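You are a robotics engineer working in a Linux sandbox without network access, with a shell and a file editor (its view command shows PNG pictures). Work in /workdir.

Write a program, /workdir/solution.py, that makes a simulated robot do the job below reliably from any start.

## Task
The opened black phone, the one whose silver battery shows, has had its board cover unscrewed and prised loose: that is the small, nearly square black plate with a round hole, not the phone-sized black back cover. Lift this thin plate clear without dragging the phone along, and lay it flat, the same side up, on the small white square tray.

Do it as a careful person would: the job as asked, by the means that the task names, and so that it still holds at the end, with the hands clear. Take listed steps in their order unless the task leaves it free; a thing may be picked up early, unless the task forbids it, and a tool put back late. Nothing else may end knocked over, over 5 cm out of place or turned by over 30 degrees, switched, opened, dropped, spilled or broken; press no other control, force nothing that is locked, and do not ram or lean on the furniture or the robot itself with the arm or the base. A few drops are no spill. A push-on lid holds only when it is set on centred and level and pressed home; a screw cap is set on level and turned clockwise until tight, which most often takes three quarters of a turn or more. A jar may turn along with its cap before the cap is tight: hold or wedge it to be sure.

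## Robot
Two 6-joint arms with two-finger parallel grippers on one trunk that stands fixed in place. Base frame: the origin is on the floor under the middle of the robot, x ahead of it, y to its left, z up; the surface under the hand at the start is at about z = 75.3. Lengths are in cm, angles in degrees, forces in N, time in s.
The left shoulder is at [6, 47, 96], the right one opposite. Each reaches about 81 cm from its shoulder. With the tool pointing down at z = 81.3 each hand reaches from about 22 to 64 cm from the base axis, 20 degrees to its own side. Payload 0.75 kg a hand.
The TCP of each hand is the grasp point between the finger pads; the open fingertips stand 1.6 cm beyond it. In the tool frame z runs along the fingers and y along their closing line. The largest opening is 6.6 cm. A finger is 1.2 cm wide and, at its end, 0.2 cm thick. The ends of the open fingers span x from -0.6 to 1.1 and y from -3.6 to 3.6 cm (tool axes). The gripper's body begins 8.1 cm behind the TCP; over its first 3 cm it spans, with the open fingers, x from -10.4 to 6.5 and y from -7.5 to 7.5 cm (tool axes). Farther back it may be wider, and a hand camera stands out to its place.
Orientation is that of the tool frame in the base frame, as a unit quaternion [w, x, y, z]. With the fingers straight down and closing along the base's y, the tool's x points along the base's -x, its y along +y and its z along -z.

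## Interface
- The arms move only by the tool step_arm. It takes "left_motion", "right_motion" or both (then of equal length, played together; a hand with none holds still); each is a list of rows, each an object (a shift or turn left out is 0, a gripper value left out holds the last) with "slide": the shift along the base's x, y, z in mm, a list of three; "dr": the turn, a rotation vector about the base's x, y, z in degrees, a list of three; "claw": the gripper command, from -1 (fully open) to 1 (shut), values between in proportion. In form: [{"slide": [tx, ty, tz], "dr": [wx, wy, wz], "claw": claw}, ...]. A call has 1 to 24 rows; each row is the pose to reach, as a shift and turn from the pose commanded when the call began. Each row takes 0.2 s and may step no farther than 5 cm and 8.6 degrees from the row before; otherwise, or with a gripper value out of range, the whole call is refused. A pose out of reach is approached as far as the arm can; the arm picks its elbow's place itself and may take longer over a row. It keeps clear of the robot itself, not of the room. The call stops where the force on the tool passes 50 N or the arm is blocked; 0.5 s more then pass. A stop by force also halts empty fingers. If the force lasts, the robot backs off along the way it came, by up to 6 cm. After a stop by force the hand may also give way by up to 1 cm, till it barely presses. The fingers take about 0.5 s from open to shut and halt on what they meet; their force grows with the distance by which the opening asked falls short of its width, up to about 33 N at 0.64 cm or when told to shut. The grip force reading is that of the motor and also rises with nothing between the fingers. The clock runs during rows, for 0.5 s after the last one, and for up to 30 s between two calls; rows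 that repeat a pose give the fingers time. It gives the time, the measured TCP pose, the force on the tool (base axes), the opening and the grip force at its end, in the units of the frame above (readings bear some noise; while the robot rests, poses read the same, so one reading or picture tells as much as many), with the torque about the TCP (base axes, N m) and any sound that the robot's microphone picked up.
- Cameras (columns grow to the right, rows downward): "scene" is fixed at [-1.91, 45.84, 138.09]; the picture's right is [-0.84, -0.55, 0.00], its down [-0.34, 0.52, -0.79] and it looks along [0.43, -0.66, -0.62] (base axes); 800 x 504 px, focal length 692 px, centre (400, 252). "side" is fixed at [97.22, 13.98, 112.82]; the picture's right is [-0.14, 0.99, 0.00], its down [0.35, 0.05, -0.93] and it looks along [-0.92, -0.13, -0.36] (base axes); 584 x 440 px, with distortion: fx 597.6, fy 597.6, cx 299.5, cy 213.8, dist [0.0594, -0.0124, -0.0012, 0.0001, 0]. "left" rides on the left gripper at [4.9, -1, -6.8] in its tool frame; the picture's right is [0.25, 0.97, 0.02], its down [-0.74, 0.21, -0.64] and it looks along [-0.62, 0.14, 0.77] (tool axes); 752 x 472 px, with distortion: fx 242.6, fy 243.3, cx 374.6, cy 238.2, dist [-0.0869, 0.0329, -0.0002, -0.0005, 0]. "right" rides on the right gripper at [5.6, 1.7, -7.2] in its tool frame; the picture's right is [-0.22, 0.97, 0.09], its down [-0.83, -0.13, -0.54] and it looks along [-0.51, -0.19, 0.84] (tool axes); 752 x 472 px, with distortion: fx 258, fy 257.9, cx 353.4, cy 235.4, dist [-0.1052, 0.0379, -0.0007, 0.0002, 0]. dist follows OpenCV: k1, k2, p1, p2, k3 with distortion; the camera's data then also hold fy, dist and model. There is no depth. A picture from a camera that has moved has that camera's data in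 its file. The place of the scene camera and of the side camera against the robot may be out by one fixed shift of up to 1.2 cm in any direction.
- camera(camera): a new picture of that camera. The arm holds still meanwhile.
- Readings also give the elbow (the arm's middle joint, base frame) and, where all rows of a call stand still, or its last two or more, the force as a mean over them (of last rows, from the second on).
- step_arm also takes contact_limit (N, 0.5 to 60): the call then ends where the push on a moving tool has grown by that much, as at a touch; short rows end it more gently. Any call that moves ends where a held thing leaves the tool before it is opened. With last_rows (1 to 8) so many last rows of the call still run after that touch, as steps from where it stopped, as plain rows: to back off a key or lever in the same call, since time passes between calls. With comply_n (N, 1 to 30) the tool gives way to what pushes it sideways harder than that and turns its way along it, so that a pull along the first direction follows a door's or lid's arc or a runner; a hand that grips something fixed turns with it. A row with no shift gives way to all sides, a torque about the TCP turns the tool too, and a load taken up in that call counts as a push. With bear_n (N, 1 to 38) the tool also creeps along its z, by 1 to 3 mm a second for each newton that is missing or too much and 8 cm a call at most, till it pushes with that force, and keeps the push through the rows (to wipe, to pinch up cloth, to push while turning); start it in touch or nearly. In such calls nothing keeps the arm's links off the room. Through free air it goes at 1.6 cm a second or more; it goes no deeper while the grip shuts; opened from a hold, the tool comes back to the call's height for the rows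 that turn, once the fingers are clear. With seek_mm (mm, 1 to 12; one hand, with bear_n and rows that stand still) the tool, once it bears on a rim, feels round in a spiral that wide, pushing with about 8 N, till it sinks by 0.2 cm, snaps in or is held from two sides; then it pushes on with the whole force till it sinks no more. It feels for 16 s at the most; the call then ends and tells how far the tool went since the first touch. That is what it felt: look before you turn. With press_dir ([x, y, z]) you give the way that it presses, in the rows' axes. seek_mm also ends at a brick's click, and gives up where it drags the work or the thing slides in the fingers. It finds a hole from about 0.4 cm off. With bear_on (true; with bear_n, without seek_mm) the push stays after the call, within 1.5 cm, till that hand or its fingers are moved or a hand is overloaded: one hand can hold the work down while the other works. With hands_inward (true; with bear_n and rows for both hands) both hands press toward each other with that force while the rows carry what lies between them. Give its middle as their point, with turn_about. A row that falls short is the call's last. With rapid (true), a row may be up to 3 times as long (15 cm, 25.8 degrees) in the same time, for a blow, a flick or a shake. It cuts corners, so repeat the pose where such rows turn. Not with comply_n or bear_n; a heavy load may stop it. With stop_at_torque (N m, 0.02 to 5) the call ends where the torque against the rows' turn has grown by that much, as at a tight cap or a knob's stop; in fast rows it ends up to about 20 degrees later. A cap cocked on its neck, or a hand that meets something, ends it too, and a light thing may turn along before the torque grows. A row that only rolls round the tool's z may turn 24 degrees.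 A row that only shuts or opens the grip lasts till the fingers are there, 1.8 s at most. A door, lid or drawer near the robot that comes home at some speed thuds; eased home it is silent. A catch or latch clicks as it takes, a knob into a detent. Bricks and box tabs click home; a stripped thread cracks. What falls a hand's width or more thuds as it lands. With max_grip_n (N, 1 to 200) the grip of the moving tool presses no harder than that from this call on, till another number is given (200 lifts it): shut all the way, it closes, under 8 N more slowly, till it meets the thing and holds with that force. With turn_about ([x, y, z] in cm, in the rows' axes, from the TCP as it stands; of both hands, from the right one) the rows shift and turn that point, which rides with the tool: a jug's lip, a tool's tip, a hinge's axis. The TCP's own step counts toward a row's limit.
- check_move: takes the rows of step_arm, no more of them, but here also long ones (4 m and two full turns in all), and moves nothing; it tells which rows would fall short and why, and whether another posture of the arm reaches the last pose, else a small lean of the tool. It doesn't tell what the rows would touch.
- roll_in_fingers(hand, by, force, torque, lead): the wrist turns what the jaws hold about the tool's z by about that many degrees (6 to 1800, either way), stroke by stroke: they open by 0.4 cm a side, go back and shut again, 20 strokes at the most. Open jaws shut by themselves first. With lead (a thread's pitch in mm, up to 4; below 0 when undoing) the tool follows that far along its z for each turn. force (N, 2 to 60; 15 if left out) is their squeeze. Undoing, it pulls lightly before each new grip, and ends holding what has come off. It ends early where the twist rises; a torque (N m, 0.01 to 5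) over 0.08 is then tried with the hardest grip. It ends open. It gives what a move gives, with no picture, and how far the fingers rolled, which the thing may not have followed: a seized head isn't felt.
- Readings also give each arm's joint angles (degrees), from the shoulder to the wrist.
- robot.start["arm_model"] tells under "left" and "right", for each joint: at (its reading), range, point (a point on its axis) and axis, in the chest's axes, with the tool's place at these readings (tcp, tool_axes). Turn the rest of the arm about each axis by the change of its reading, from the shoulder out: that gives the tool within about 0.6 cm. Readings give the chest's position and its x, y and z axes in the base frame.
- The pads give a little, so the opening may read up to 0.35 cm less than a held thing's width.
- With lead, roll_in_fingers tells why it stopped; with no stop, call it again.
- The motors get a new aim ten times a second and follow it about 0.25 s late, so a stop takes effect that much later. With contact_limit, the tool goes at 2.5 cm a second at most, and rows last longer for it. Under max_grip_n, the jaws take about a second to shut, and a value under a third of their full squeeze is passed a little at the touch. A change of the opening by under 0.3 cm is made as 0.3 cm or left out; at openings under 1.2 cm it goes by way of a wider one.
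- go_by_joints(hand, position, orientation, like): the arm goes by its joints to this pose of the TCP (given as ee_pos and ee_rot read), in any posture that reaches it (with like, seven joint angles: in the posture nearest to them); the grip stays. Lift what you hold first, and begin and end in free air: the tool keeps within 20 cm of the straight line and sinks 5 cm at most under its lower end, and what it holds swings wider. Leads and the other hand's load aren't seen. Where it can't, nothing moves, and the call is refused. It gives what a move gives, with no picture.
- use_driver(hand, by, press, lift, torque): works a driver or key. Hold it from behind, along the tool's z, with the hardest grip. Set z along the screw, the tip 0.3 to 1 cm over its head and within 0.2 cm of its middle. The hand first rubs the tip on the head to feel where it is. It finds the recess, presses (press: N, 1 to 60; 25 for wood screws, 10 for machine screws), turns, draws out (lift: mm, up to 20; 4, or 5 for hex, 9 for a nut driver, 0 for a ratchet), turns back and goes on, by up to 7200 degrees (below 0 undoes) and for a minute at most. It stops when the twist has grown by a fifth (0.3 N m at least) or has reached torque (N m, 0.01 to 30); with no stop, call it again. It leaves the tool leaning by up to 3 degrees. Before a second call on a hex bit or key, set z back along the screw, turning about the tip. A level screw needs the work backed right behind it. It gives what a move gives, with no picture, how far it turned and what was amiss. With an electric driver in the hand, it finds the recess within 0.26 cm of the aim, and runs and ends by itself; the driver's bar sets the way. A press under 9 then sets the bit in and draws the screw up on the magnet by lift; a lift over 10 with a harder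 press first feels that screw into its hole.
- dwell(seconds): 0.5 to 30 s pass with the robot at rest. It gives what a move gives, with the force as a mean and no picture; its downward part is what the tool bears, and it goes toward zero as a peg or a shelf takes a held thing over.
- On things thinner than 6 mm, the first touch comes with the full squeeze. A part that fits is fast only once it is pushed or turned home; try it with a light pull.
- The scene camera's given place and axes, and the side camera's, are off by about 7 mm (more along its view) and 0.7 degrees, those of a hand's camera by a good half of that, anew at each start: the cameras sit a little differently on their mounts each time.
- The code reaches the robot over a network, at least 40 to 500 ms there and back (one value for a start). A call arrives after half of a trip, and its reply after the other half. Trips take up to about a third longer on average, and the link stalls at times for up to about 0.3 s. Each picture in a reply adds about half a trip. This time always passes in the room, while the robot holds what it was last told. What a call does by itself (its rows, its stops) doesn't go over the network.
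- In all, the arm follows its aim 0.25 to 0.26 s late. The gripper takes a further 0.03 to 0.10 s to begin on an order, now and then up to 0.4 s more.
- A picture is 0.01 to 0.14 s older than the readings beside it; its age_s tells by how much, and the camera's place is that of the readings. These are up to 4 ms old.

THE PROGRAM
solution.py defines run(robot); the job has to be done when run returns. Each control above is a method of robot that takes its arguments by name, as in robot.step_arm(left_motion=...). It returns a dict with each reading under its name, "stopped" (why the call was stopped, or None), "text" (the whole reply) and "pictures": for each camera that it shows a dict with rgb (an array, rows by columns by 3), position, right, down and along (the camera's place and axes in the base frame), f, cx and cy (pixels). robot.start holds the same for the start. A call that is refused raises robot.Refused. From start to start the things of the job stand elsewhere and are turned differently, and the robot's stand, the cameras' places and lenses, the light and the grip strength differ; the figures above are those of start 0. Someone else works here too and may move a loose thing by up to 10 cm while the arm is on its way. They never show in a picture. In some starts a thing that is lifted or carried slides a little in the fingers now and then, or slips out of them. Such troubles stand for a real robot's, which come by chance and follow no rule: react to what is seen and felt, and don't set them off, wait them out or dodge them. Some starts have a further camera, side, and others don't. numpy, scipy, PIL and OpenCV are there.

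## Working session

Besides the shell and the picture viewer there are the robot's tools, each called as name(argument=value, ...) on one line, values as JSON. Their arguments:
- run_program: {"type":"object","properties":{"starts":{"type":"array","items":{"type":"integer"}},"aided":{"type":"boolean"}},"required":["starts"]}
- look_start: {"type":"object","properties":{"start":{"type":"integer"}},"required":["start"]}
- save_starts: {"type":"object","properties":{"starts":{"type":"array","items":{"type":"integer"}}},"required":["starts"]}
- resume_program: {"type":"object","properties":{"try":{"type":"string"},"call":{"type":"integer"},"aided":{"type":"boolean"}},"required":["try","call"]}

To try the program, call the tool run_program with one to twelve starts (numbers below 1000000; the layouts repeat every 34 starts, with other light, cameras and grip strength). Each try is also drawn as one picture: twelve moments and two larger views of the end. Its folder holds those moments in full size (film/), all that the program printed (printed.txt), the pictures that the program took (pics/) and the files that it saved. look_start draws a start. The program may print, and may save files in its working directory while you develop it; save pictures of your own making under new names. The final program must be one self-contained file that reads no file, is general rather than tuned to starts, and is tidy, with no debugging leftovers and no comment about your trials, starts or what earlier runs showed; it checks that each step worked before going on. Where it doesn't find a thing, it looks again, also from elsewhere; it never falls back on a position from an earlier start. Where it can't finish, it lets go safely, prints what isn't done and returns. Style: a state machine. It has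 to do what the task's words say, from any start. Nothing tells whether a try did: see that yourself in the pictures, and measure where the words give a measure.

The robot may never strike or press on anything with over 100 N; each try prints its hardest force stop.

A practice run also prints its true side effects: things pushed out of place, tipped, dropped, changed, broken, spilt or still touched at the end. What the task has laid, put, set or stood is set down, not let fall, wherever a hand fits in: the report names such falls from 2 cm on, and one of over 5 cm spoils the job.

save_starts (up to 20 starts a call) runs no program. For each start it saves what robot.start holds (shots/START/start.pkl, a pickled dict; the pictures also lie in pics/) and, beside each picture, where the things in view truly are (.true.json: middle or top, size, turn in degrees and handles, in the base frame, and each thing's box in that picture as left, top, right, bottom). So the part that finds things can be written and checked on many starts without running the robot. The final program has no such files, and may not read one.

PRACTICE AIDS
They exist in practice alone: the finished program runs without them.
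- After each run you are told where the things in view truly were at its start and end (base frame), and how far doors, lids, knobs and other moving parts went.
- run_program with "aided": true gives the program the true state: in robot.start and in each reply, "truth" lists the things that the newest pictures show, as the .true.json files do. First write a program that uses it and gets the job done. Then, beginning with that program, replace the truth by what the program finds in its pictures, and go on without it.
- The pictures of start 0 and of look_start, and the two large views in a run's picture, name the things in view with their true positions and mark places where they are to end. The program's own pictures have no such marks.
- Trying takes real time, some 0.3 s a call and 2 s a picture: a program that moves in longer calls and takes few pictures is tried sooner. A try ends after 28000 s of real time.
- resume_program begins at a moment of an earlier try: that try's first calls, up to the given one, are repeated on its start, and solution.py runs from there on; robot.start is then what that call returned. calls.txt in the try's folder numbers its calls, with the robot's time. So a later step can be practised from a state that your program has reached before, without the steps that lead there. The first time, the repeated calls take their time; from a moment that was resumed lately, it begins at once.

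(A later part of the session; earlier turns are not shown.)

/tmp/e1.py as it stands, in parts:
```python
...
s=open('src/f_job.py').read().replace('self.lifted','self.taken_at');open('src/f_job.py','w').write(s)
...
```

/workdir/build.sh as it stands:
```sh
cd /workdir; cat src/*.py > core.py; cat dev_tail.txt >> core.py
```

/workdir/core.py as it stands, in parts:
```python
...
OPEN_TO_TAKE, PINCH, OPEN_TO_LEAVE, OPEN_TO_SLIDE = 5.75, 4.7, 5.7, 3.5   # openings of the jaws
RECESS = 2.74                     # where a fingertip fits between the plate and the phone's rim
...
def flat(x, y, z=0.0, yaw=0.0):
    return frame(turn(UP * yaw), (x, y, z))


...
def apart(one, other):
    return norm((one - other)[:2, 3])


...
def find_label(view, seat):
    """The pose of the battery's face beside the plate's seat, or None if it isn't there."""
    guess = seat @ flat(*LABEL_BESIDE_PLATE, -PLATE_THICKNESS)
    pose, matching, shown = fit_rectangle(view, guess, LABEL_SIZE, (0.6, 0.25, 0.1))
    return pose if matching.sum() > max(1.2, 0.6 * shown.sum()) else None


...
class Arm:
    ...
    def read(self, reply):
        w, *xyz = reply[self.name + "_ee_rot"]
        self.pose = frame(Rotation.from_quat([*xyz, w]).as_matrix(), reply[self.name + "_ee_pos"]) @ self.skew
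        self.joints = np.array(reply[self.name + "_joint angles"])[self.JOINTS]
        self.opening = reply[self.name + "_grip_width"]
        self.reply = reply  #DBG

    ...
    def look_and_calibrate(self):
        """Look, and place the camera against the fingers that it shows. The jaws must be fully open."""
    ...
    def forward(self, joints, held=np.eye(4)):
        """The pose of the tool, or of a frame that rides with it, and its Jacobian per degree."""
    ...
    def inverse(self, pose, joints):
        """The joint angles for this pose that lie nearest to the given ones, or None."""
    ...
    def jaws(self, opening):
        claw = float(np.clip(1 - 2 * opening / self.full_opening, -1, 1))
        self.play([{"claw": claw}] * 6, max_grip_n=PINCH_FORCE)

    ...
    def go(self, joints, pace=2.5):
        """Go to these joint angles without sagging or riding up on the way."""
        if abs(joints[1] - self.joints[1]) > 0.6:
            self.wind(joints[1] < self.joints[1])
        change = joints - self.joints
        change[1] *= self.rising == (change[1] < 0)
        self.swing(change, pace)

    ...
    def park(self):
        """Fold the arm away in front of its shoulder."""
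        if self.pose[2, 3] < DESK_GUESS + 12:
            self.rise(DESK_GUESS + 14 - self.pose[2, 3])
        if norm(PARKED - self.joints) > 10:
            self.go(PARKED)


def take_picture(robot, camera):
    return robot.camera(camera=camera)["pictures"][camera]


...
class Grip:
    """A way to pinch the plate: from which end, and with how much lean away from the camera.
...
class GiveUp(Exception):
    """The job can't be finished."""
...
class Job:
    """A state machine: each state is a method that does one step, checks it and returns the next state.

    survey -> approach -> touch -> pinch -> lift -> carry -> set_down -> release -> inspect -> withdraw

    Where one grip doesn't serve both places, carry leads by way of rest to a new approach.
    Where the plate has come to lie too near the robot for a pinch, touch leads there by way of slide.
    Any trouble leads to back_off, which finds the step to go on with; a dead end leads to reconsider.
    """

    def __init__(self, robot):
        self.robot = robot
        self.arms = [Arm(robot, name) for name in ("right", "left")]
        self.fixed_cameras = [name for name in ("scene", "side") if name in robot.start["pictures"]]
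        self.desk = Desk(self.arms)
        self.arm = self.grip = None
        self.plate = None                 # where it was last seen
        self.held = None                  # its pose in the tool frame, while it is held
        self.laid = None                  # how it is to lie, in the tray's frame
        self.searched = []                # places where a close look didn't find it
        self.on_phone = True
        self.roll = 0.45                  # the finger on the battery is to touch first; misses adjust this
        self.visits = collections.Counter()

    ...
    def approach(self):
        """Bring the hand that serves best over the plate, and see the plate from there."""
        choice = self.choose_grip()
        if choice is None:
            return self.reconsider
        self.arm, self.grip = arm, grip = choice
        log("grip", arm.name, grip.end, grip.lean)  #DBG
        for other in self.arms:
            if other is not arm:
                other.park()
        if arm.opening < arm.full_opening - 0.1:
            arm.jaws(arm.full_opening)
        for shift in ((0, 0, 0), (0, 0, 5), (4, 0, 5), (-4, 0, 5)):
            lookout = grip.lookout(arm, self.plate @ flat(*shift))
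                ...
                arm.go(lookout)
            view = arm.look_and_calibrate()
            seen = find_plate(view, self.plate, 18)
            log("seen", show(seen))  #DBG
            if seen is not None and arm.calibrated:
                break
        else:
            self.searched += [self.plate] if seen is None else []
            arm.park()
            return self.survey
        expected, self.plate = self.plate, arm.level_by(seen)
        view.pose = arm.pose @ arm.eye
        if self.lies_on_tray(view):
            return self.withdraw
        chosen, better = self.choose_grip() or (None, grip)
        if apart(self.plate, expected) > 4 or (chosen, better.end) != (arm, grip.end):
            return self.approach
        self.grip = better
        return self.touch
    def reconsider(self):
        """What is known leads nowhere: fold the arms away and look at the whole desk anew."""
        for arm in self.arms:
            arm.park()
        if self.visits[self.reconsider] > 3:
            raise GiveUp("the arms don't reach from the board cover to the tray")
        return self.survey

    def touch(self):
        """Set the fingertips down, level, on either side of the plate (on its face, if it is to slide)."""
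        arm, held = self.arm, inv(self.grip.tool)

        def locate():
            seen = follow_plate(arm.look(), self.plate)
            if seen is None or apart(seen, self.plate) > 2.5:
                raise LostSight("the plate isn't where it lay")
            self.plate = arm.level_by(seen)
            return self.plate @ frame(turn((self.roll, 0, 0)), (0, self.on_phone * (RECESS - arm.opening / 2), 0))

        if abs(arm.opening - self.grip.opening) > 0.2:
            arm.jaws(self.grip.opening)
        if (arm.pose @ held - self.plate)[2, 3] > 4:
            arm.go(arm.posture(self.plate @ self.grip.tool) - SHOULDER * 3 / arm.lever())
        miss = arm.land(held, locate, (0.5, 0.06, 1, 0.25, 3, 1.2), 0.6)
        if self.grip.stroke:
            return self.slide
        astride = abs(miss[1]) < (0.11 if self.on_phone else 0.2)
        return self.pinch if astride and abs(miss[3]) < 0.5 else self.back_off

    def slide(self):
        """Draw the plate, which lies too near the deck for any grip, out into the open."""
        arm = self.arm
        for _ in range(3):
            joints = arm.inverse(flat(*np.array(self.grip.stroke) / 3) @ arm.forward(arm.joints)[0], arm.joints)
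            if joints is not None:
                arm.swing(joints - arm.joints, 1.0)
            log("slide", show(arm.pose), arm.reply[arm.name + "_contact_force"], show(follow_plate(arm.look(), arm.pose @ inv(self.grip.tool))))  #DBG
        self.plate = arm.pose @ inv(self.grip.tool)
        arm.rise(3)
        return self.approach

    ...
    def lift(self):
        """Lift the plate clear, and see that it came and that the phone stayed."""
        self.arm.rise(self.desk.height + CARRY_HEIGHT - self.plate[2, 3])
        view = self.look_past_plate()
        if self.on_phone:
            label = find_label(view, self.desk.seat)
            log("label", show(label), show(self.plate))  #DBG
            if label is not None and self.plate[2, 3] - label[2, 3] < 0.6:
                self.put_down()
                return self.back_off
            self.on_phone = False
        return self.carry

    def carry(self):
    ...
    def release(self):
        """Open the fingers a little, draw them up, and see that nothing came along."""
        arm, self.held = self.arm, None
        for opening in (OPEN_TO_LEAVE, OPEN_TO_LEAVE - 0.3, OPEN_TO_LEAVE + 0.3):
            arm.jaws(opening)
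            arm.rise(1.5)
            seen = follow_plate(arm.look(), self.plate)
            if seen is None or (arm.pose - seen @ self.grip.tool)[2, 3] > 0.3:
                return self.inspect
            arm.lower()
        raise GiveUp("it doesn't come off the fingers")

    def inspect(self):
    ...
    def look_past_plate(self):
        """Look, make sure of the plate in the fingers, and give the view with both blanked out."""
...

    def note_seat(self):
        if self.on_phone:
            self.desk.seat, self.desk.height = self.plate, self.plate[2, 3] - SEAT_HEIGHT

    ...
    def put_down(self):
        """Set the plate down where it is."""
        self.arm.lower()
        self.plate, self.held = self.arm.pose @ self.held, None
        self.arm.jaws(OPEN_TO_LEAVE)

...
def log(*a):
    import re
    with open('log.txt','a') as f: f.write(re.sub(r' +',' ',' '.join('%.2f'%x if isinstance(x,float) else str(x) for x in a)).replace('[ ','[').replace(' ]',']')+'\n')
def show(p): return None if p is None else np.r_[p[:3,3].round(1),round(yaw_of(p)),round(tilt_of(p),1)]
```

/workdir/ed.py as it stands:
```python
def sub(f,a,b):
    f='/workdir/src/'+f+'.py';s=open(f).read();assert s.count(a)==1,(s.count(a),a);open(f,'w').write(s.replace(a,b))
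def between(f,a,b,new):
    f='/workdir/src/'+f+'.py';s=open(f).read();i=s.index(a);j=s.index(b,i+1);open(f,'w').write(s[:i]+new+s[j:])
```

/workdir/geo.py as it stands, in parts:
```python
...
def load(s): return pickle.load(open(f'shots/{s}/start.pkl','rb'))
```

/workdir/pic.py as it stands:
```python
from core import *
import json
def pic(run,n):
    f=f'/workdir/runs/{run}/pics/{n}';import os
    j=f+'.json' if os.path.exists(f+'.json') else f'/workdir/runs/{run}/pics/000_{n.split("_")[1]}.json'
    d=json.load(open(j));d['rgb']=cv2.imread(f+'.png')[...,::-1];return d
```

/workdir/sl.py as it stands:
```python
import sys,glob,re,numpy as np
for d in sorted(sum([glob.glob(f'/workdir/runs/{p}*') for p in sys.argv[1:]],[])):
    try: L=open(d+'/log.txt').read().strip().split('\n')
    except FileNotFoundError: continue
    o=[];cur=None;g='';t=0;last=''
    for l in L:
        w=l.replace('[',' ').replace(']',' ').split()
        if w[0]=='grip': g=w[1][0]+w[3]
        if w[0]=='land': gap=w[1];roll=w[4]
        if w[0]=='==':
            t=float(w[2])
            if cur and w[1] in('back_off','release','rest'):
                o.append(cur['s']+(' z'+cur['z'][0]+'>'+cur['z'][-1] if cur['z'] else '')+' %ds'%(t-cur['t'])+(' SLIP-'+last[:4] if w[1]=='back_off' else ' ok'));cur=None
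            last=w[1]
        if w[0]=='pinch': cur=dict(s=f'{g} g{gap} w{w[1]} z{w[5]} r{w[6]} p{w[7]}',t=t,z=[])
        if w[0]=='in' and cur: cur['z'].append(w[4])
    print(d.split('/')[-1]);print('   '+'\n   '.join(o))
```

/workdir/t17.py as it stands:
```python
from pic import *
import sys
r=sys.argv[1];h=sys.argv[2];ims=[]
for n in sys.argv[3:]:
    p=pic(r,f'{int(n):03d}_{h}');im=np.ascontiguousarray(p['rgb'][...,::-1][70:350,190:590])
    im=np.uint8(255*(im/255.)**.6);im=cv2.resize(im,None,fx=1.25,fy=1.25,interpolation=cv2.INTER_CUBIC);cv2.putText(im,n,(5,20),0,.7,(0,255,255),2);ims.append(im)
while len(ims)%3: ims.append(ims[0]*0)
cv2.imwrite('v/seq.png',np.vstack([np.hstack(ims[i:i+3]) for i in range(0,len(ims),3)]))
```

```bash
cd /workdir && sed -i "s/g=w\[1\]\[0\]+w\[3\]/g=w[1][0]+w[-1]/" sl.py; python sl.py 027 | sed 's/ p[-0-9.]*//; s/^ *//' | paste - - 
```

```text
027_start3004	x4 g-0.08 w5.22 z0.09 r-0.07 9s SLIP-lift
x10 g-0.09 w5.20 z0.09 r-0.32 z0.1>0.1 15s ok	x4 g-0.10 w5.24 z0.1 r-0.08 z0.11>0.11 11s SLIP-carr
x10 g0.05 w4.61 z-0.05 r0.13 2s SLIP-pinc	x4 g0.03 w5.24 z-0.03 r0.43 3s SLIP-lift
x10 g0.03 w4.77 z-0.04 r0.32 2s SLIP-pinc	x4 g-0.20 w5.36 z0.2 r1.1 14s SLIP-lift
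x10 g-0.02 w5.18 z0.03 r1.08 z0.06>0.06 16s ok	x4 g-0.03 w5.20 z0.12 r0.83 z0.13>0.13 16s ok
x10 g-0.03 w5.18 z0.06 r0.73 z0.07>0.07 17s ok	x4 g-0.24 w5.49 z0.24 r0.6 6s SLIP-pinc
x10 g-0.07 w5.18 z0.07 r0.45 z0.08>0.08 14s SLIP-carr	x4 g-0.04 w5.24 z0.03 r0.69 8s SLIP-lift
x10 g-0.08 w5.20 z0.09 r0.99 z0.11>0.11 17s ok	027_start3005
x4 g-0.11 w5.25 z0.12 r-0.02 z0.12>0.12 15s SLIP-carr	x10 g-0.19 w5.21 z0.19 r0.15 13s SLIP-lift
x4 g-0.09 w5.23 z0.1 r-0.66 z0.11>0.11 14s SLIP-carr	x10 g-0.05 w5.21 z0.06 r-0.15 z0.06>0.06 18s ok
x4 g-0.04 w5.25 z0.05 r-0.25 10s SLIP-lift	x10 g-0.04 w5.21 z0.05 r-0.27 z0.06>0.06 20s ok
x4 g-0.06 w5.52 z0.06 r-0.2 6s SLIP-pinc	x10 g-0.04 w5.21 z0.05 r-0.34 z0.05>0.05 18s ok
x4 g-0.03 w5.25 z0.03 r-0.62 8s SLIP-lift	x10 g-0.03 w5.21 z0.05 r-0.34 z0.06>0.05 19s ok
x4 g-0.05 w5.25 z0.06 r-0.25 z0.06>0.06 19s ok	x10 g-0.05 w5.21 z0.05 r-0.24 10s SLIP-lift
x4 g-0.04 w5.23 z0.05 r-0.2 z0.06>0.06 18s ok	x10 g-0.05 w5.21 z0.05 r-0.23 z0.06>0.06 19s ok
027_start3007	x4 g-0.10 w5.22 z0.09 r-0.46 z0.1>0.11 15s ok
x10 g-0.12 w5.22 z0.12 r0.2 z0.11>0.13 17s ok	x4 g-0.09 w5.22 z0.09 r-0.4 z0.1>0.09 16s ok
x10 g-0.07 w5.22 z0.09 r-0.11 z0.1>0.1 17s ok	x4 g0.02 w4.92 z0.46 r-11.32 2s SLIP-pinc
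x10 g0.01 w4.92 z0.06 r2.03 2s SLIP-pinc	x4 g0.03 w4.85 z-0.04 r-0.16 2s SLIP-pinc
x10 g-0.33 w5.45 z0.33 r0.27 2s SLIP-pinc	x4 g0.03 w5.11 z-0. r0.74 6s SLIP-lift
x10 g0.02 w5.27 z-0.01 r0.26 15s SLIP-lift	x4 g0.02 w5.41 z-0.02 r0.25 14s SLIP-lift
x10 g0.03 w4.90 z0.02 r-1.3 2s SLIP-pinc	x4 g-0.03 w5.22 z0.03 r0.7 8s SLIP-lift
x10 g-0.02 w4.90 z-0.01 r0.5 2s SLIP-pinc	027_start3010
x4 g-0.07 w5.22 z0.08 r-0.65 11s SLIP-lift	x10 g-0.10 w5.22 z0.07 r-0.86 z0.07>0.07 24s ok
x4 g-0.03 w4.66 z0.03 r2.46 3s SLIP-pinc	x10 g0.03 w4.85 z-0.01 r-1.19 3s SLIP-pinc
x4 g-0.01 w5.22 z0.22 r-2.94 z0.22>0.22 23s ok	x10 g-0.00 w4.66 z0.01 r-0.89 3s SLIP-pinc
x4 g-0.04 w5.22 z0.12 r-0.19 z0.13>0.12 23s ok	x10 g-0.19 w5.22 z0.19 r0.28 z0.19>0.2 21s ok
x4 g-0.19 w5.22 z0.18 r0.07 z0.18>0.18 22s ok	x10 g-0.19 w5.22 z0.19 r0.06 z0.2>0.19 22s ok
x4 g-0.18 w5.22 z0.17 r-0.35 z0.18>0.18 23s ok	x10 g-0.20 w5.22 z0.2 r0.23 z0.21>0.21 22s ok
x4 g-0.18 w5.22 z0.18 r0. z0.18>0.1 23s ok	x10 g-0.19 w5.22 z0.2 r-0.06 z0.2>0.2 18s SLIP-carr
```

```bash
cd /workdir && python - <<'EOF'
import re,glob
from pic import *
r='027_start3007'
L=open(f'runs/{r}/log.txt').read().split('\n')
T=[float(l.split()[2]) for l in L if l.startswith('== pinch')]
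C=[l.split() for l in open(f'runs/{r}/calls.txt')]
cams=[float(c[1]) for c in C if c[3]=='camera']
fs=sorted([f.split('/')[-1][:-4] for f in glob.glob(f'runs/{r}/pics/*.png') if not f.split('/')[-1].startswith('000')],key=lambda s:int(s.split('_')[0]))
print(len(cams),len(fs))
o=[]
for t in T[3:8]+T[11:12]:
    i=min(k for k,c in enumerate(cams) if c>t+1.5);o+=[fs[i-1],fs[i]]
print(o);open('v/names.txt','w').write(o[0].split('_')[1]+' '+' '.join(n.split('_')[0] for n in o))
EOF
python t17.py 027_start3007 $(cat v/names.txt); grep -A0 "^land\|^pinch" runs/027_start3007/log.txt | grep -v "^--" | grep -B1 "^pinch" | grep -v "^--" | paste - -
```

```text
181 181
['238_right', '240_right', '301_right', '304_right', '331_right', '333_right', '363_right', '365_right', '396_right', '398_right', '572_right', '574_right']
land -0.10 [-0.08 0.03 0.13 0.57 0.04] 5.30	pinch 5.22 4.60 [-0.08 0.02 0.09] [-0.46 0.36 -0.09]
land -0.12 [0. 0.1 0.27 0.29 -0.07] 7.30	pinch 5.22 8.20 [0.04 0.01 0.12] [0.2 0.13 -0.17]
land -0.09 [0.21 -0.1 -0.23 -0.29 0.21] 10.10	pinch 5.22 3.40 [0.23 0.01 0.09] [-0.4 -0.14 0.05]
land -0.07 [0.04 -0.02 0.01 0.13 -0.05] 9.90	pinch 5.22 7.70 [0.08 0.02 0.09] [-0.11 -0.03 -0.29]
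land 0.02 [-0.08 -0. 0.05 0.06 -0.09] 10.80	pinch 4.92 3.20 [0.03 0.14 0.46] [-11.32 0.93 0.26]
land 0.01 [0.06 0.02 0.25 -0.51 0.2] 8.20	pinch 4.92 6.90 [0.01 -0.1 0.06] [2.03 -0.44 -1.35]
land 0.03 [-0.08 -0.01 0.06 0.11 -0.05] 9.10	pinch 4.85 1.60 [-0.1 0.38 -0.04] [-0.16 0.22 -0.19]
land -0.33 [0.16 -0.15 0.15 -0.38 -0.14] 7.30	pinch 5.45 8.60 [0.25 -0.07 0.33] [0.27 -0.6 -0.15]
land 0.03 [0.13 0.04 -0.09 -0.11 -0.24] 6.50	pinch 5.11 4.10 [0.14 -0.04 -0.] [0.74 -0.19 -0.3]
land 0.02 [0. -0.08 0.14 0.26 -0.15] 10.40	pinch 5.27 7.90 [-0.02 0.05 -0.01] [0.26 0.39 0.3]
land 0.02 [0.12 -0.05 0.04 -0.02 -0.2] 9.50	pinch 5.41 6.10 [0.11 0.11 -0.02] [0.25 0.12 -0.13]
land 0.03 [0.02 -0.04 -0.01 -0.18 -0.14] 6.90	pinch 4.90 4.70 [0.01 0.18 0.02] [-1.3 -0.03 -0.12]
land -0.03 [0.09 -0.02 -0.03 -0.14 -0.22] 8.40	pinch 5.22 4.70 [0.05 0.01 0.03] [0.7 -0.17 -0.46]
land -0.02 [0.16 -0.06 0.06 0.02 0.12] 11.10	pinch 4.90 7.00 [0.17 -0.13 -0.01] [0.5 0.13 0.12]
```

View /workdir/v/seq.png

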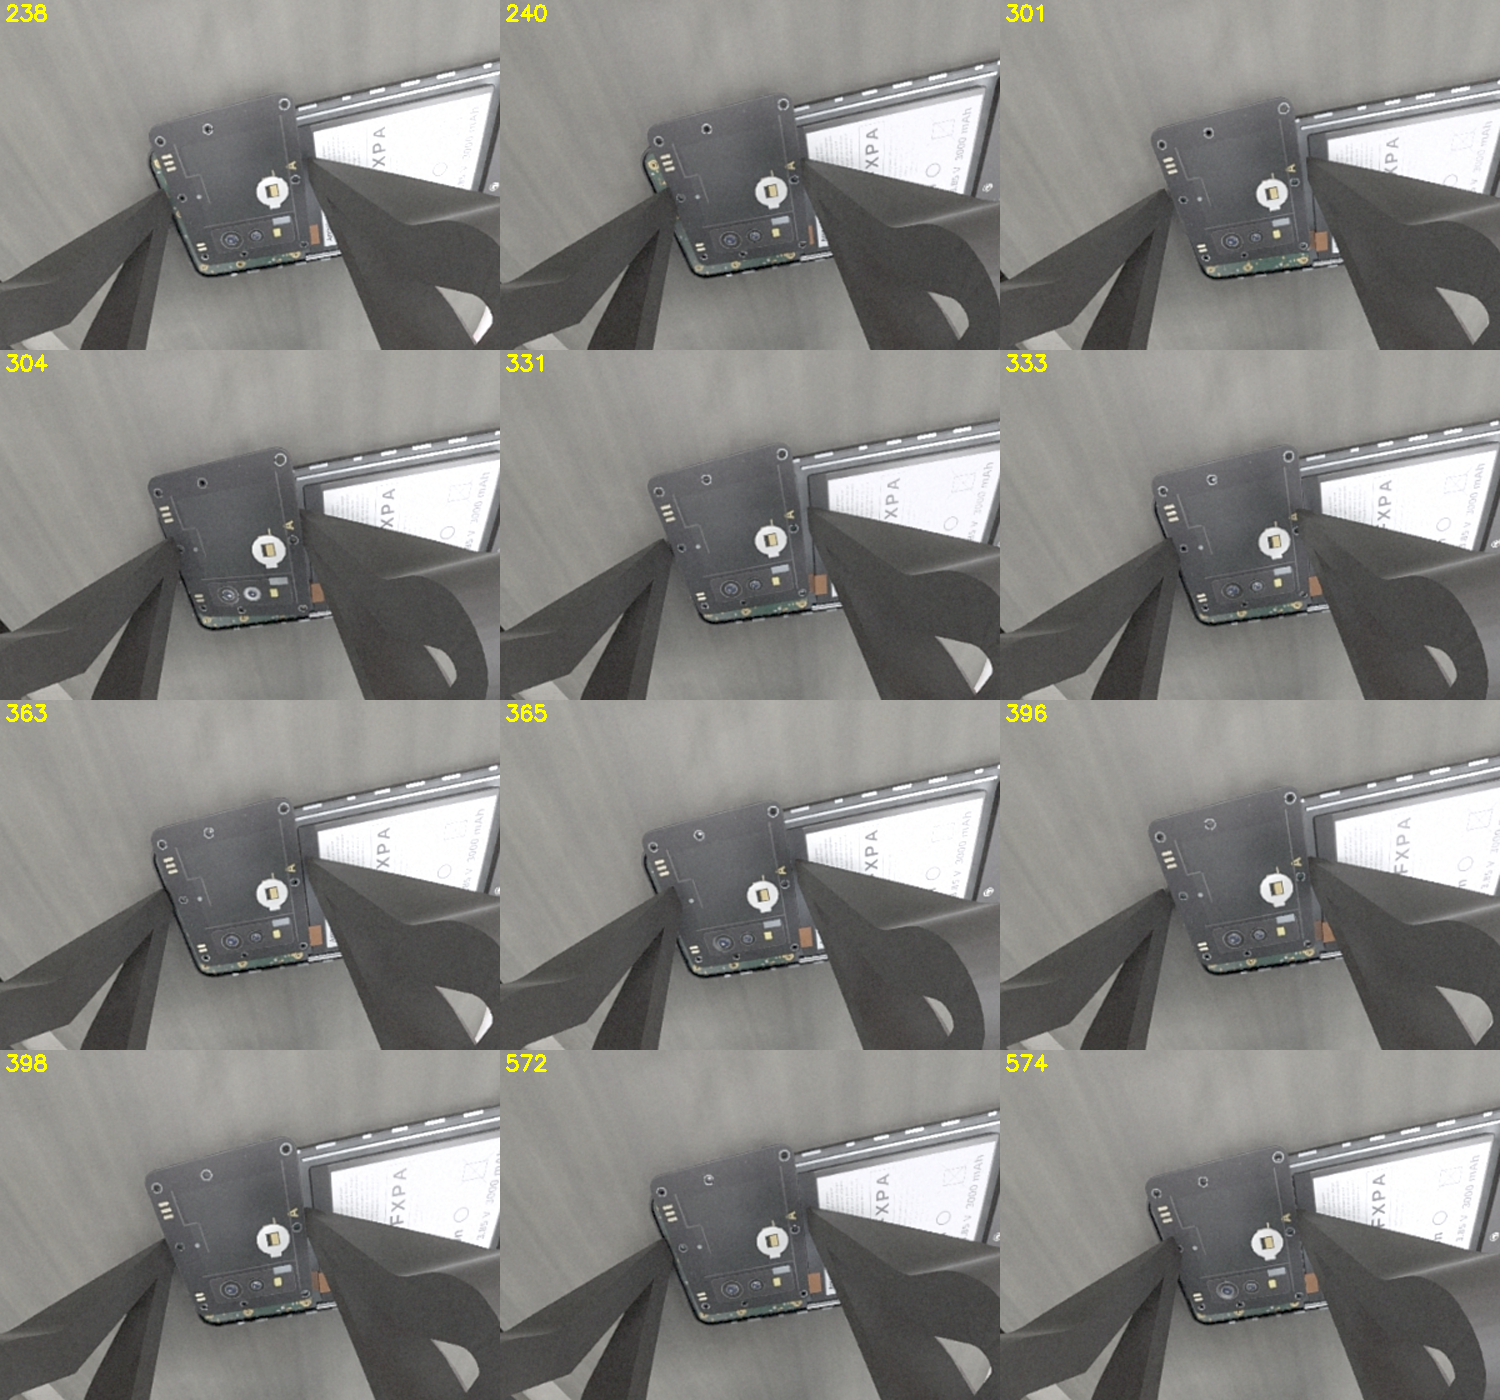

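```bash
cd /workdir && cat > exp_tail.txt <<'EOF'

MAX_VISITS=200
class Exp(Job):
    n=0
    def pinch(self):
        global PINCH_FORCE
        self.n+=1
        if self.n>15: raise GiveUp('end')
        PINCH_FORCE=(200,10,18)[self.n%3];log('grip','xF',PINCH_FORCE)
        return Job.pinch(self)
    def carry(self):
        arm=self.arm
        if not hasattr(self,'j0'):
            self.j0=arm.inverse(flat(2,-9 if arm.name=='right' else 9)@arm.forward(arm.joints)[0],arm.joints)
        if norm(self.j0-arm.joints)>8: arm.go(self.j0,2.0)
        for d in (4,-2,4,-2,4,0):
            j=arm.joints.copy();j[0]=self.j0[0]-d;arm.go(j,.7)
        self.look_past_plate()
        return self.release
    def release(self):
        self.put_down();return self.back_off
    def choose_grip(self):
        return (self.arm,self.grip) if not self.on_phone else Job.choose_grip(self)
def run(robot):
    import io
    with contextlib.redirect_stdout(io.StringIO()): Exp(robot).run()
EOF
cat core.py exp_tail.txt > solution.py
```

```text
(no output)
```

run_program(starts=[3005,3004,3007,3003], aided=true)

```text
start 3005: the program ran to its end; ended at 984 s after 855 calls; force stops 0; side effects: none; picture: runs/028_start3005/film.png
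truly, at the start (base frame, cm): board cover middle [32.2, 6.5, 75.5], turned 91.0 degrees; battery tray middle [40.2, -19.4, 74.9], turned 142.0 degrees; speaker cover middle [43.0, 6.2, 75.4], turned 91.0 degrees; phone battery middle [37.7, 6.1, 75.3], turned 91.0 degrees; open phone middle [36.5, 6.1, 75.1], turned 91.0 degrees; screw dish middle [50.5, 7.4, 75.5], turned 64.0 degrees; phone middle [53.7, -30.3, 78.7], turned 135.0 degrees; phone middle [54.4, -31.1, 78.8], turned 135.0 degrees; phone middle [55.3, -31.4, 78.8], turned 132.0 degrees; phone middle [56.0, -32.1, 78.8], turned 121.0 degrees; phone frame middle [56.9, -32.5, 78.8], turned 120.0 degrees; phone middle [58.0, -32.8, 78.4], turned 131.0 degrees; phone middle [59.5, -33.7, 78.9], turned 129.0 degrees; phone middle [59.2, -32.8, 78.3], turned 132.0 degrees; phone middle [60.4, -34.5, 78.7], turned 131.0 degrees; back cover middle [61.0, -2.3, 75.2], turned -140.0 degrees
truly, at the end (base frame, cm): board cover middle [34.6, -1.5, 74.8], turned 90.0 degrees; battery tray middle [40.2, -19.4, 74.9], turned 142.0 degrees; phone battery middle [37.6, 6.2, 75.3], turned 91.0 degrees; open phone middle [36.4, 6.2, 75.1], turned 91.0 degrees; speaker cover middle [42.9, 6.3, 75.4], turned 91.0 degrees; screw dish middle [50.5, 7.4, 75.5], turned 64.0 degrees; bottle cap middle [48.0, 54.8, 88.4], turned 91.0 degrees; back cover middle [61.0, -2.3, 75.2], turned -140.0 degrees; wrist strap middle [59.1, -12.0, 75.5], its own corners [[65.4, -14.6, 75.1], [65.9, -12.6, 75.1], [65.9, -12.6, 74.9], [65.4, -14.7, 74.9]], 61% lying open; wrist strap middle [58.0, -14.2, 75.7], its own corners [[65.3, -15.3, 75.5], [65.3, -13.3, 75.5], [65.3, -13.3, 75.4], [65.3, -15.3, 75.4]], 54% lying open;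 distilled water bottle middle [48.0, 54.8, 81.7], turned 91.0 degrees; key tag middle [60.0, -14.9, 75.0], turned to -0.3 degrees (shut -85.0, open 85.0); black screwdriver middle [65.4, 13.2, 75.6], turned -129.0 degrees; key ring middle [66.4, -14.2, 75.0], turned 87.0 degrees; long brush middle [63.6, 20.3, 75.4], turned 19.0 degrees; phone middle [53.7, -30.3, 78.7], turned 135.0 degrees
truly, parts that move: key tag turns from -85 (shut) to 85 (open) degrees: -0.3 at the start, -0.3 to -0.3 on the way, -0.3 at the end; boards drawer slides from 0 (shut) to 90 (open) mm: 0 at the start, 0 to 0 on the way, 0 at the end; bath lid turns from 0 (shut) to 100 (open) degrees: -0 at the start, -0 to -0 on the way, -0 at the end; start key slides from 0 (shut) to 2 (open) mm: -0 at the start, -0 to -0 on the way, -0 at the end

start 3004: the program ran to its end; ended at 982 s after 901 calls; force stops 0; side effects: none; picture: runs/028_start3004/film.png
truly, at the start (base frame, cm): board cover middle [31.9, 12.8, 75.0], turned 89.0 degrees; battery tray middle [29.9, -10.7, 74.4], turned 123.0 degrees; phone battery middle [37.4, 12.2, 74.8], turned 89.0 degrees; open phone middle [36.2, 12.2, 74.6], turned 89.0 degrees; speaker cover middle [42.7, 12.1, 74.9], turned 89.0 degrees; screw dish middle [46.9, 21.2, 75.0], turned 65.0 degrees; phone middle [55.1, -20.7, 78.3], turned 122.0 degrees; phone middle [55.4, -21.8, 78.4], turned 122.0 degrees; phone middle [56.1, -22.5, 78.3], turned 122.0 degrees; phone middle [56.4, -23.5, 78.4], turned 122.0 degrees; phone frame middle [57.1, -24.3, 78.3], turned 122.0 degrees; wrist strap middle [57.1, -8.9, 75.2], its own corners [[64.3, -10.2, 75.0], [64.4, -8.2, 75.0], [64.4, -8.2, 74.9], [64.3, -10.2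, 74.9]], 54% lying open; phone middle [58.1, -25.1, 78.0], turned 122.0 degrees; wrist strap middle [58.2, -6.7, 75.0], its own corners [[64.4, -9.5, 74.6], [65.0, -7.4, 74.6], [65.0, -7.4, 74.4], [64.4, -9.5, 74.4]], 61% lying open; phone middle [59.0, -26.5, 78.4], turned 122.0 degrees; phone middle [59.1, -25.6, 77.8], turned 122.0 degrees
truly, at the end (base frame, cm): board cover middle [33.7, 22.0, 74.3], turned 90.0 degrees; battery tray middle [29.9, -10.7, 74.4], turned 123.0 degrees; board cover screw middle [45.4, 20.4, 74.9], turned 65.0 degrees; phone battery middle [37.3, 12.2, 74.8], turned 89.0 degrees; board cover screw middle [45.8, 21.1, 74.9], turned 65.0 degrees; board cover screw middle [46.1, 19.9, 74.9], turned 65.0 degrees; open phone middle [36.1, 12.2, 74.6], turned 89.0 degrees; board cover screw middle [46.5, 20.8, 74.9], turned 65.0 degrees; speaker cover middle [42.6, 12.1, 74.9], turned 89.0 degrees; screw dish middle [46.9, 21.2, 75.0], turned 65.0 degrees; blue cross screwdriver middle [57.9, 37.9, 74.9], turned 179.0 degrees; long brush middle [63.6, 27.4, 74.9], turned 8.0 degrees; back cover middle [60.5, 3.0, 74.7], turned -142.0 degrees; tool pot middle [49.2, -54.7, 78.4], turned 141.0 degrees; orange screwdriver middle [62.3, 34.4, 74.9], turned 174.0 degrees; blue star screwdriver middle [63.3, 35.6, 74.9], turned 179.0 degrees
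truly, parts that move: key tag turns from -85 (shut) to 85 (open) degrees: -0.3 at the start, -0.3 to -0.3 on the way, -0.3 at the end

start 3007: the program ran to its end; ended at 1159 s after 1071 calls; force stops 0; side effects: none; picture: runs/028_start3007/film.png
truly, at the start (base frame, cm): board cover middle [34.9, 3.6, 76.3], turned 89.0 degrees; battery tray middle [36.3, -17.9, 75.6], turned -69.0 degrees; open phone middle [39.2, 3.0, 75.8], turned 89.0 degrees; phone battery middle [40.4, 3.0, 76.1], turned 89.0 degrees; speaker cover middle [45.7, 2.8, 76.1], turned 89.0 degrees; screw dish middle [56.1, 9.1, 76.2], turned 130.0 degrees; phone middle [58.2, -31.0, 79.5], turned 105.0 degrees; phone middle [58.5, -31.9, 79.6], turned 105.0 degrees; phone middle [59.2, -32.7, 79.6], turned 105.0 degrees; phone middle [59.5, -33.6, 79.6], turned 104.0 degrees; phone frame middle [60.2, -34.3, 79.7], turned 105.0 degrees; wrist strap middle [59.9, -18.3, 76.4], its own corners [[67.1, -19.7, 76.3], [67.1, -17.7, 76.3], [67.1, -17.7, 76.1], [67.1, -19.7, 76.2]], 54% lying open; phone middle [62.0, -36.5, 79.7], turned 103.0 degrees; phone middle [62.1, -35.6, 79.1], turned 105.0 degrees; phone middle [62.5, -37.6, 79.5], turned 105.0 degrees; wrist strap middle [61.0, -16.1, 76.3], its own corners [[67.2, -19.0, 75.9], [67.8, -16.9, 75.8], [67.8, -16.9, 75.7], [67.2, -19.0, 75.7]], 61% lying open
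truly, at the end (base frame, cm): board cover middle [38.5, -4.5, 75.6], turned 86.0 degrees; battery tray middle [36.3, -17.9, 75.6], turned -69.0 degrees; phone battery middle [40.1, 2.8, 76.1], turned 89.0 degrees; open phone middle [38.9, 2.8, 75.8], turned 89.0 degrees; speaker cover middle [45.4, 2.7, 76.1], turned 89.0 degrees; screw dish middle [56.1, 9.1, 76.2], turned 130.0 degrees; bottle cap middle [47.4, 54.1, 89.1], turned 94.0 degrees; back cover middle [63.3, -6.4, 76.0], turned -142.0 degrees; wrist strap middle [61.0, -16.1, 76.3], its own corners [[67.2, -19.0, 75.9], [67.8, -16.9, 75.8], [67.8, -16.9, 75.7], [67.2, -19.0, 75.7]], 61% lying open; wrist strap middle [59.9, -18.3, 76.4], its own corners [[67.1, -19.7, 76.3], [67.1, -17.7, 76.3], [67.1, -17.7, 76.1], [67.1, -19.7, 76.2]], 54% lying open; distilled water bottle middle [47.4, 54.1, 82.5], turned 94.0 degrees; key tag middle [61.8, -19.0, 75.7], turned to -0.3 degrees (shut -85.0, open 85.0); key ring middle [68.2, -18.6, 75.8], turned 85.0 degrees; phone middle [58.2, -31.0, 79.5], turned 105.0 degrees; cameras drawer middle [28.0, 73.1, 82.5], slid to 0.0 (shut 0.0, open 9.0); boards drawer middle [39.6, 72.9, 82.5], slid to 0.0 (shut 0.0, open 9.0)
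truly, parts that move: key tag turns from -85 (shut) to 85 (open) degrees: -0.3 at the start, -0.3 to -0.3 on the way, -0.3 at the end; cameras drawer slides from 0 (shut) to 90 (open) mm: 0 at the start, 0 to 0 on the way, 0 at the end; boards drawer slides from 0 (shut) to 90 (open) mm: 0 at the start, 0 to 0 on the way, 0 at the end; keys drawer slides from 0 (shut) to 90 (open) mm: 0 at the start, 0 to 0 on the way, 0 at the end; speakers drawer slides from 0 (shut) to 90 (open) mm: 0 at the start, 0 to 0 on the way, 0 at the end

start 3003: the program ran to its end; ended at 1227 s after 1037 calls; force stops 0; side effects: none; picture: runs/028_start3003/film.png
truly, at the start (base frame, cm): board cover middle [31.2, 2.8, 76.2], turned 88.0 degrees; battery tray middle [37.1, -29.0, 75.6], turned -98.0 degrees; phone battery middle [36.7, 2.1, 76.0], turned 88.0 degrees; open phone middle [35.5, 2.1, 75.7], turned 88.0 degrees; speaker cover middle [42.0, 1.9, 76.1], turned 88.0 degrees; phone middle [51.0, -31.6, 79.5], turned 122.0 degrees; phone middle [51.5, -32.5, 79.6], turned 122.0 degrees; screw dish middle [48.9, 9.0, 76.2], turned 72.0 degrees; phone middle [52.4, -33.1, 79.5], turned 122.0 degrees; phone middle [52.9, -33.9, 79.6], turned 122.0 degrees; phone frame middle [53.7, -34.5, 79.4], turned 122.0 degrees; phone middle [54.8, -35.1, 79.2], turned 122.0 degrees; phone middle [56.1, -36.3, 79.6], turned 122.0 degrees; phone middle [56.0, -35.4, 79.0], turned 122.0 degrees; phone middle [56.8, -37.3, 79.5], turned 122.0 degrees; glitter phone middle [60.8, -41.7, 83.9], turned 134.0 degrees
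truly, at the end (base frame, cm): board cover middle [33.5, -6.1, 75.5], turned 81.0 degrees; battery tray middle [37.1, -29.0, 75.6], turned -98.0 degrees; phone battery middle [36.7, 2.1, 76.0], turned 88.0 degrees; open phone middle [35.5, 2.2, 75.7], turned 88.0 degrees; speaker cover middle [42.0, 1.9, 76.1], turned 88.0 degrees; screw dish middle [48.9, 9.0, 76.2], turned 72.0 degrees; bottle cap middle [49.6, 50.1, 89.0], turned 88.0 degrees; back cover middle [59.5, -7.6, 75.9], turned -143.0 degrees; wrist strap middle [57.0, -17.2, 76.2], its own corners [[63.2, -20.2, 75.8], [63.8, -18.1, 75.8], [63.8, -18.1, 75.6], [63.2, -20.2, 75.6]], 61% lying open; wrist strap middle [55.9, -19.4, 76.3], its own corners [[63.1, -20.9, 76.2], [63.2, -18.9, 76.2], [63.2, -18.9, 76.1], [63.1, -20.9, 76.1]], 54% lying open; distilled water bottle middle [49.6, 50.1, 82.4], turned 88.0 degrees; key tag middle [57.8, -20.1, 75.7], turned to -0.3 degrees (shut -85.0, open 85.0); batteries drawer middle [36.7, 72.0, 87.7], slid to 0.0 (shut 0.0, open 9.0); black screwdriver middle [63.4, 6.9, 76.2], turned -69.0 degrees; swivel cap middle [60.8, 13.6, 76.2], turned to 0.0 degrees (shut 0.0, open 360.0); swabs drawer middle [25.1, 72.4, 87.7], slid to -0.0 (shut 0.0, open 9.0)
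truly, parts that move: key tag turns from -85 (shut) to 85 (open) degrees: -0.3 at the start, -0.3 to -0.3 on the way, -0.3 at the end; boards drawer slides from 0 (shut) to 90 (open) mm: 0 at the start, 0 to 0 on the way, 0 at the end; swivel cap turns from 0 (shut) to 360 (open) degrees: 0 at the start, 0 to 0 on the way, 0 at the end; bath lid turns from 0 (shut) to 100 (open) degrees: -0 at the start, -0 to -0 on the way, -0 at the end; speakers drawer slides from 0 (shut) to 90 (open) mm: -0 at the start, -0 to -0 on the way, -0 at the end; batteries drawer slides from 0 (shut) to 90 (open) mm: 0 at the start, 0 to 0 on the way, 0 at the end; swabs drawer slides from 0 (shut) to 90 (open) mm: -0 at the start, -0 to -0 on the way, -0 at the end; cameras drawer slides from 0 (shut) to 90 (open) mm: 0 at the start, 0 to 0 on the way, 0 at the end
```

```bash
cd /workdir && python sl.py $(ls runs | tail -1 | cut -c1-3) | sed 's/ p[-0-9.]*//; s/^ *//; s/ z[-0-9.]*>[-0-9.]*//' | paste - - -
```

```text
028_start3003	x10 g-0.04 w5.18 z0.07 r-0.1 32s ok	x18 g-0.04 w5.18 z0.07 r0.16 28s ok
x200 g-0.04 w5.15 z0.08 r0.06 28s ok	x10 g-0.04 w5.18 z0.05 r-0.28 29s ok	x18 g-0.04 w5.18 z0.06 r0.09 28s ok
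x200 g-0.03 w5.15 z0.08 r0.12 27s ok	x10 g-0.04 w5.18 z0.06 r0.03 28s ok	x18 g-0.04 w5.18 z0.06 r0.11 28s ok
x200 g-0.03 w5.15 z0.06 r0.15 27s ok	x10 g-0.04 w5.22 z0.06 r-0.05 28s ok	x18 g-0.05 w5.18 z0.06 r0.14 28s ok
x200 g-0.05 w5.15 z0.07 r0.21 29s ok	x10 g-0.04 w5.18 z0.05 r-0.01 27s ok	x18 g-0.04 w5.18 z0.06 r0.03 28s ok
x200 g-0.04 w5.15 z0.09 r-0.08 29s ok	028_start3004	x10 g-0.08 w5.20 z0.09 r-0.37 27s ok
x200 g-0.03 w5.15 z0.08 r0.65 9s SLIP-lift	x10 g-0.02 w4.91 z0.02 r-1.12 2s SLIP-pinc	x18 g-0.06 w5.17 z0.06 r0.34 12s SLIP-carr
x200 g-0.05 w5.15 z0.06 r0.41 23s ok	x10 g-0.06 w5.20 z0.06 r0.51 23s ok	x18 g-0.06 w5.18 z0.08 r0.47 20s SLIP-carr
x200 g-0.10 w5.15 z0.1 r0.19 21s SLIP-carr	x10 g-0.08 w5.20 z0.09 r0.36 10s SLIP-lift	x18 g-0.07 w5.17 z0.08 r0.37 26s ok
x200 g-0.08 w5.15 z0.07 r0.55 21s SLIP-carr	x10 g-0.07 w5.20 z0.1 r0.29 13s SLIP-carr	x18 g-0.09 w5.17 z0.1 r0.43 27s ok
x200 g-0.10 w5.15 z0.09 r0.23 25s ok	028_start3005	x10 g-0.10 w5.21 z0.09 r-0.54 31s ok
x18 g-0.06 w5.17 z0.09 r-0. 29s ok	x200 g-0.07 w5.14 z0.07 r-0.37 28s SLIP-carr	x10 g-0.04 w5.21 z0.07 r-0.08 24s SLIP-carr
x18 g-0.06 w5.17 z0.08 r0.02 13s SLIP-lift	x200 g-0.07 w5.14 z0.09 r-0.3 36s ok	x10 g-0.05 w5.21 z0.08 r-0.11 27s ok
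x18 g-0.06 w5.17 z0.09 r0.08 10s SLIP-lift	x200 g-0.07 w5.14 z0.08 r-0.07 14s SLIP-carr	x10 g-0.06 w5.21 z0.07 r-0.22 25s ok
x18 g-0.06 w5.17 z0.09 r-0.08 12s SLIP-lift	x200 g-0.38 w5.14 z0.38 r-0.81 25s SLIP-carr	x10 g-0.06 w5.21 z0.09 r-0.11 29s SLIP-carr
x18 g-0.07 w5.17 z0.08 r-0.09 26s ok	x200 g-0.07 w5.14 z0.08 r0.04 27s ok	028_start3007
x10 g-0.10 w5.22 z0.1 r-0.43 28s ok	x18 g-0.03 w5.17 z0.07 r0.35 24s ok	x200 g-0.03 w5.17 z0.06 r0.3 25s ok
x10 g-0.05 w5.20 z0.08 r-0.04 24s ok	x18 g-0.06 w5.17 z0.08 r0.02 24s ok	x200 g-0.07 w5.13 z0.07 r-0.64 24s ok
x10 g-0.07 w5.20 z0.08 r-0.04 23s ok	x18 g-0.06 w5.17 z0.07 r-0.12 24s ok	x200 g-0.05 w5.17 z0.09 r0.11 25s ok
x10 g-0.07 w5.20 z0.11 r0.2 23s ok	x18 g-0.09 w5.17 z0.12 r0.19 24s ok	x200 g-0.07 w5.17 z0.11 r0.07 23s ok
x10 g-0.07 w5.20 z0.1 r0.11 23s ok	x18 g-0.09 w5.17 z0.12 r0.18 25s ok	x200 g-0.09 w5.17 z0.1 r0.15 23s ok
```

```bash
cd /workdir && cat > e.py <<'EOF'
from ed import *
sub('f_job','''        self.on_phone = True
''','''        self.on_phone = True              # until it has first been lifted clear
        self.pinches = 0                  # since it was last lifted or slid
''')
sub('f_job','''        arm, held = self.arm, inv(self.grip.tool)

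        def locate():''','''        arm, held, by_rim = self.arm, inv(self.grip.tool), self.near_seat()

        def locate():''')
sub('f_job','(0, self.on_phone * (RECESS - arm.opening / 2), 0)','(0, by_rim * (RECESS - OPEN_TO_TAKE / 2), 0)' if 0 else '(0, by_rim * (RECESS - arm.opening / 2), 0)')
sub('f_job','arm, held, by_rim = self.arm, inv(self.grip.tool), self.near_seat()','arm, held = self.arm, inv(self.grip.tool)\n        by_rim = self.near_seat() and not self.grip.stroke')
sub('f_job','(0.11 if self.on_phone else 0.2)','(0.11 if by_rim else 0.2)')
sub('f_job','''        """Draw the plate, which lies too near the deck for any grip, out into the open."""
        arm = self.arm
''','''        """Draw the plate away from the deck or the phone's rim, where the fingers have no room to pinch it."""
        arm, self.pinches = self.arm, 0
''')
sub('f_job','''        arm = self.arm
        arm.jaws(PINCH)
''','''        arm = self.arm
        self.pinches += 1
        arm.jaws(PINCH)
''')
between('f_job','        view = self.look_past_plate()\n        if self.on_phone:','    def carry(self):','''        view = self.look_past_plate()
        label = find_label(view, self.desk.seat) if self.near_seat() else None
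        log("label", show(label), show(self.plate))  #DBG
        if label is not None and self.plate[2, 3] - label[2, 3] < 0.6:
            self.put_down()
            return self.back_off
        self.on_phone, self.pinches = False, 0
        return self.carry

''')
sub('f_job','''            return self.inspect
        beneath =''','''            return self.inspect
        if self.pinches >= 3 and self.near_seat() and self.visits[self.slide] < 2:
            self.grip = Grip(self.grip.end, self.grip.lean, stroke=tuple(-desk.seat[:2, 1]))
        beneath =''')
sub('f_job','''    def note_seat(self):''','''    def near_seat(self):
        return apart(self.plate, self.desk.seat) < 4

    def note_seat(self):''')
sub('f_job','''    Where the plate has come to lie too near the robot for a pinch, touch leads there by way of slide.''','''    Where the plate has come to lie so that it can't be pinched, touch leads there by way of slide.''')
sub('f_job','''            arm.park()
            return self.survey
        expected''','''            return self.reconsider
        expected''')
sub('f_job','''        if self.visits[self.reconsider] > 3:
            raise GiveUp("the arms don't reach from the board cover to the tray")''','''        if self.visits[self.reconsider] > 4:
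            raise GiveUp("it isn't found face up in a place from which the arms can take it to the tray")''')
EOF
python e.py; sh build.sh; grep -n "^== " runs/027_start3007/log.txt | sed -n 36,48p | cut -d: -f2 | tr '\n' ' '; awk '$4=="camera"{printf "%s:%s ",$1,$2}' runs/027_start3007/calls.txt | tr ' ' '\n' | awk -F: '$2>270 && $2<370' | tr '\n' ' '; grep "^grip\|^seen" runs/027_start3007/log.txt | head -3
```

```text
== touch 308.10 == pinch 320.80 == back_off 323.50 == touch 333.40 == pinch 349.20 == lift 351.30 == back_off 355.70 == touch 362.60 == pinch 378.10 == lift 384.80 == back_off 393.70 == touch 398.10 == back_off 410.90 297:270.1 299:272.8 309:282.9 315:288.1 317:289.4 319:290.5 321:291.6 323:292.7 325:293.8 327:294.9 329:297.6 340:308.2 347:314.1 349:315.4 351:316.5 353:317.6 355:318.7 357:319.8 359:320.9 361:323.5 371:333.4 378:339.4 380:340.4 382:341.6 384:342.6 386:343.7 388:344.8 390:345.9 392:347.1 394:348.2 396:349.3 398:351.4 409:362.7 415:367.6 417:369.3 grip right 0 0
seen [34.9 4.3 77.2 87. 2.9]
grip xF 4
```

save_starts(starts=[3007])

```text
shots/3007: start.pkl, pics/000_scene.true.json, pics/000_right.true.json, pics/000_left.true.json, pics/000_side.true.json
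```

```bash
cd /workdir && python - <<'EOF'
import pickle,numpy as np
S=pickle.load(open('shots/3007/start.pkl','rb'))
m=S['arm_model']
t='''
def run(robot):
    S=dict(robot.step_arm(right_motion=[{"claw":-1}]*5))
    S["arm_model"]=%r
    S["chest axes"],S["chest position"]=%r,%r
    S["pictures"]={n:take_picture(robot,n) for n in ("left","right","scene")}
    class R:
        start=S;Refused=robot.Refused;step_arm=staticmethod(robot.step_arm);camera=staticmethod(robot.camera)
    j=Job(R);j.on_phone=False;d=j.desk;d.seat=flat(35.5,4,76.3,87);d.height=75.5;d.tray=flat(36.3,-17.9,75.6,-69)
    j.plate=d.seat;j.arm=j.arms[0];j.grip=Grip(0,0);j.arm.look_and_calibrate();j.pinches=2;j.survey=j.back_off
    j.run()
'''%({k:{a:np.array(b).tolist() for a,b in v.items()} if isinstance(v,dict) else v for k,v in m.items()},S['chest axes'],S['chest position'])
open('res_tail.txt','w').write(t)
EOF
cat core.py res_tail.txt > solution.py
```

```text
(no output)
```

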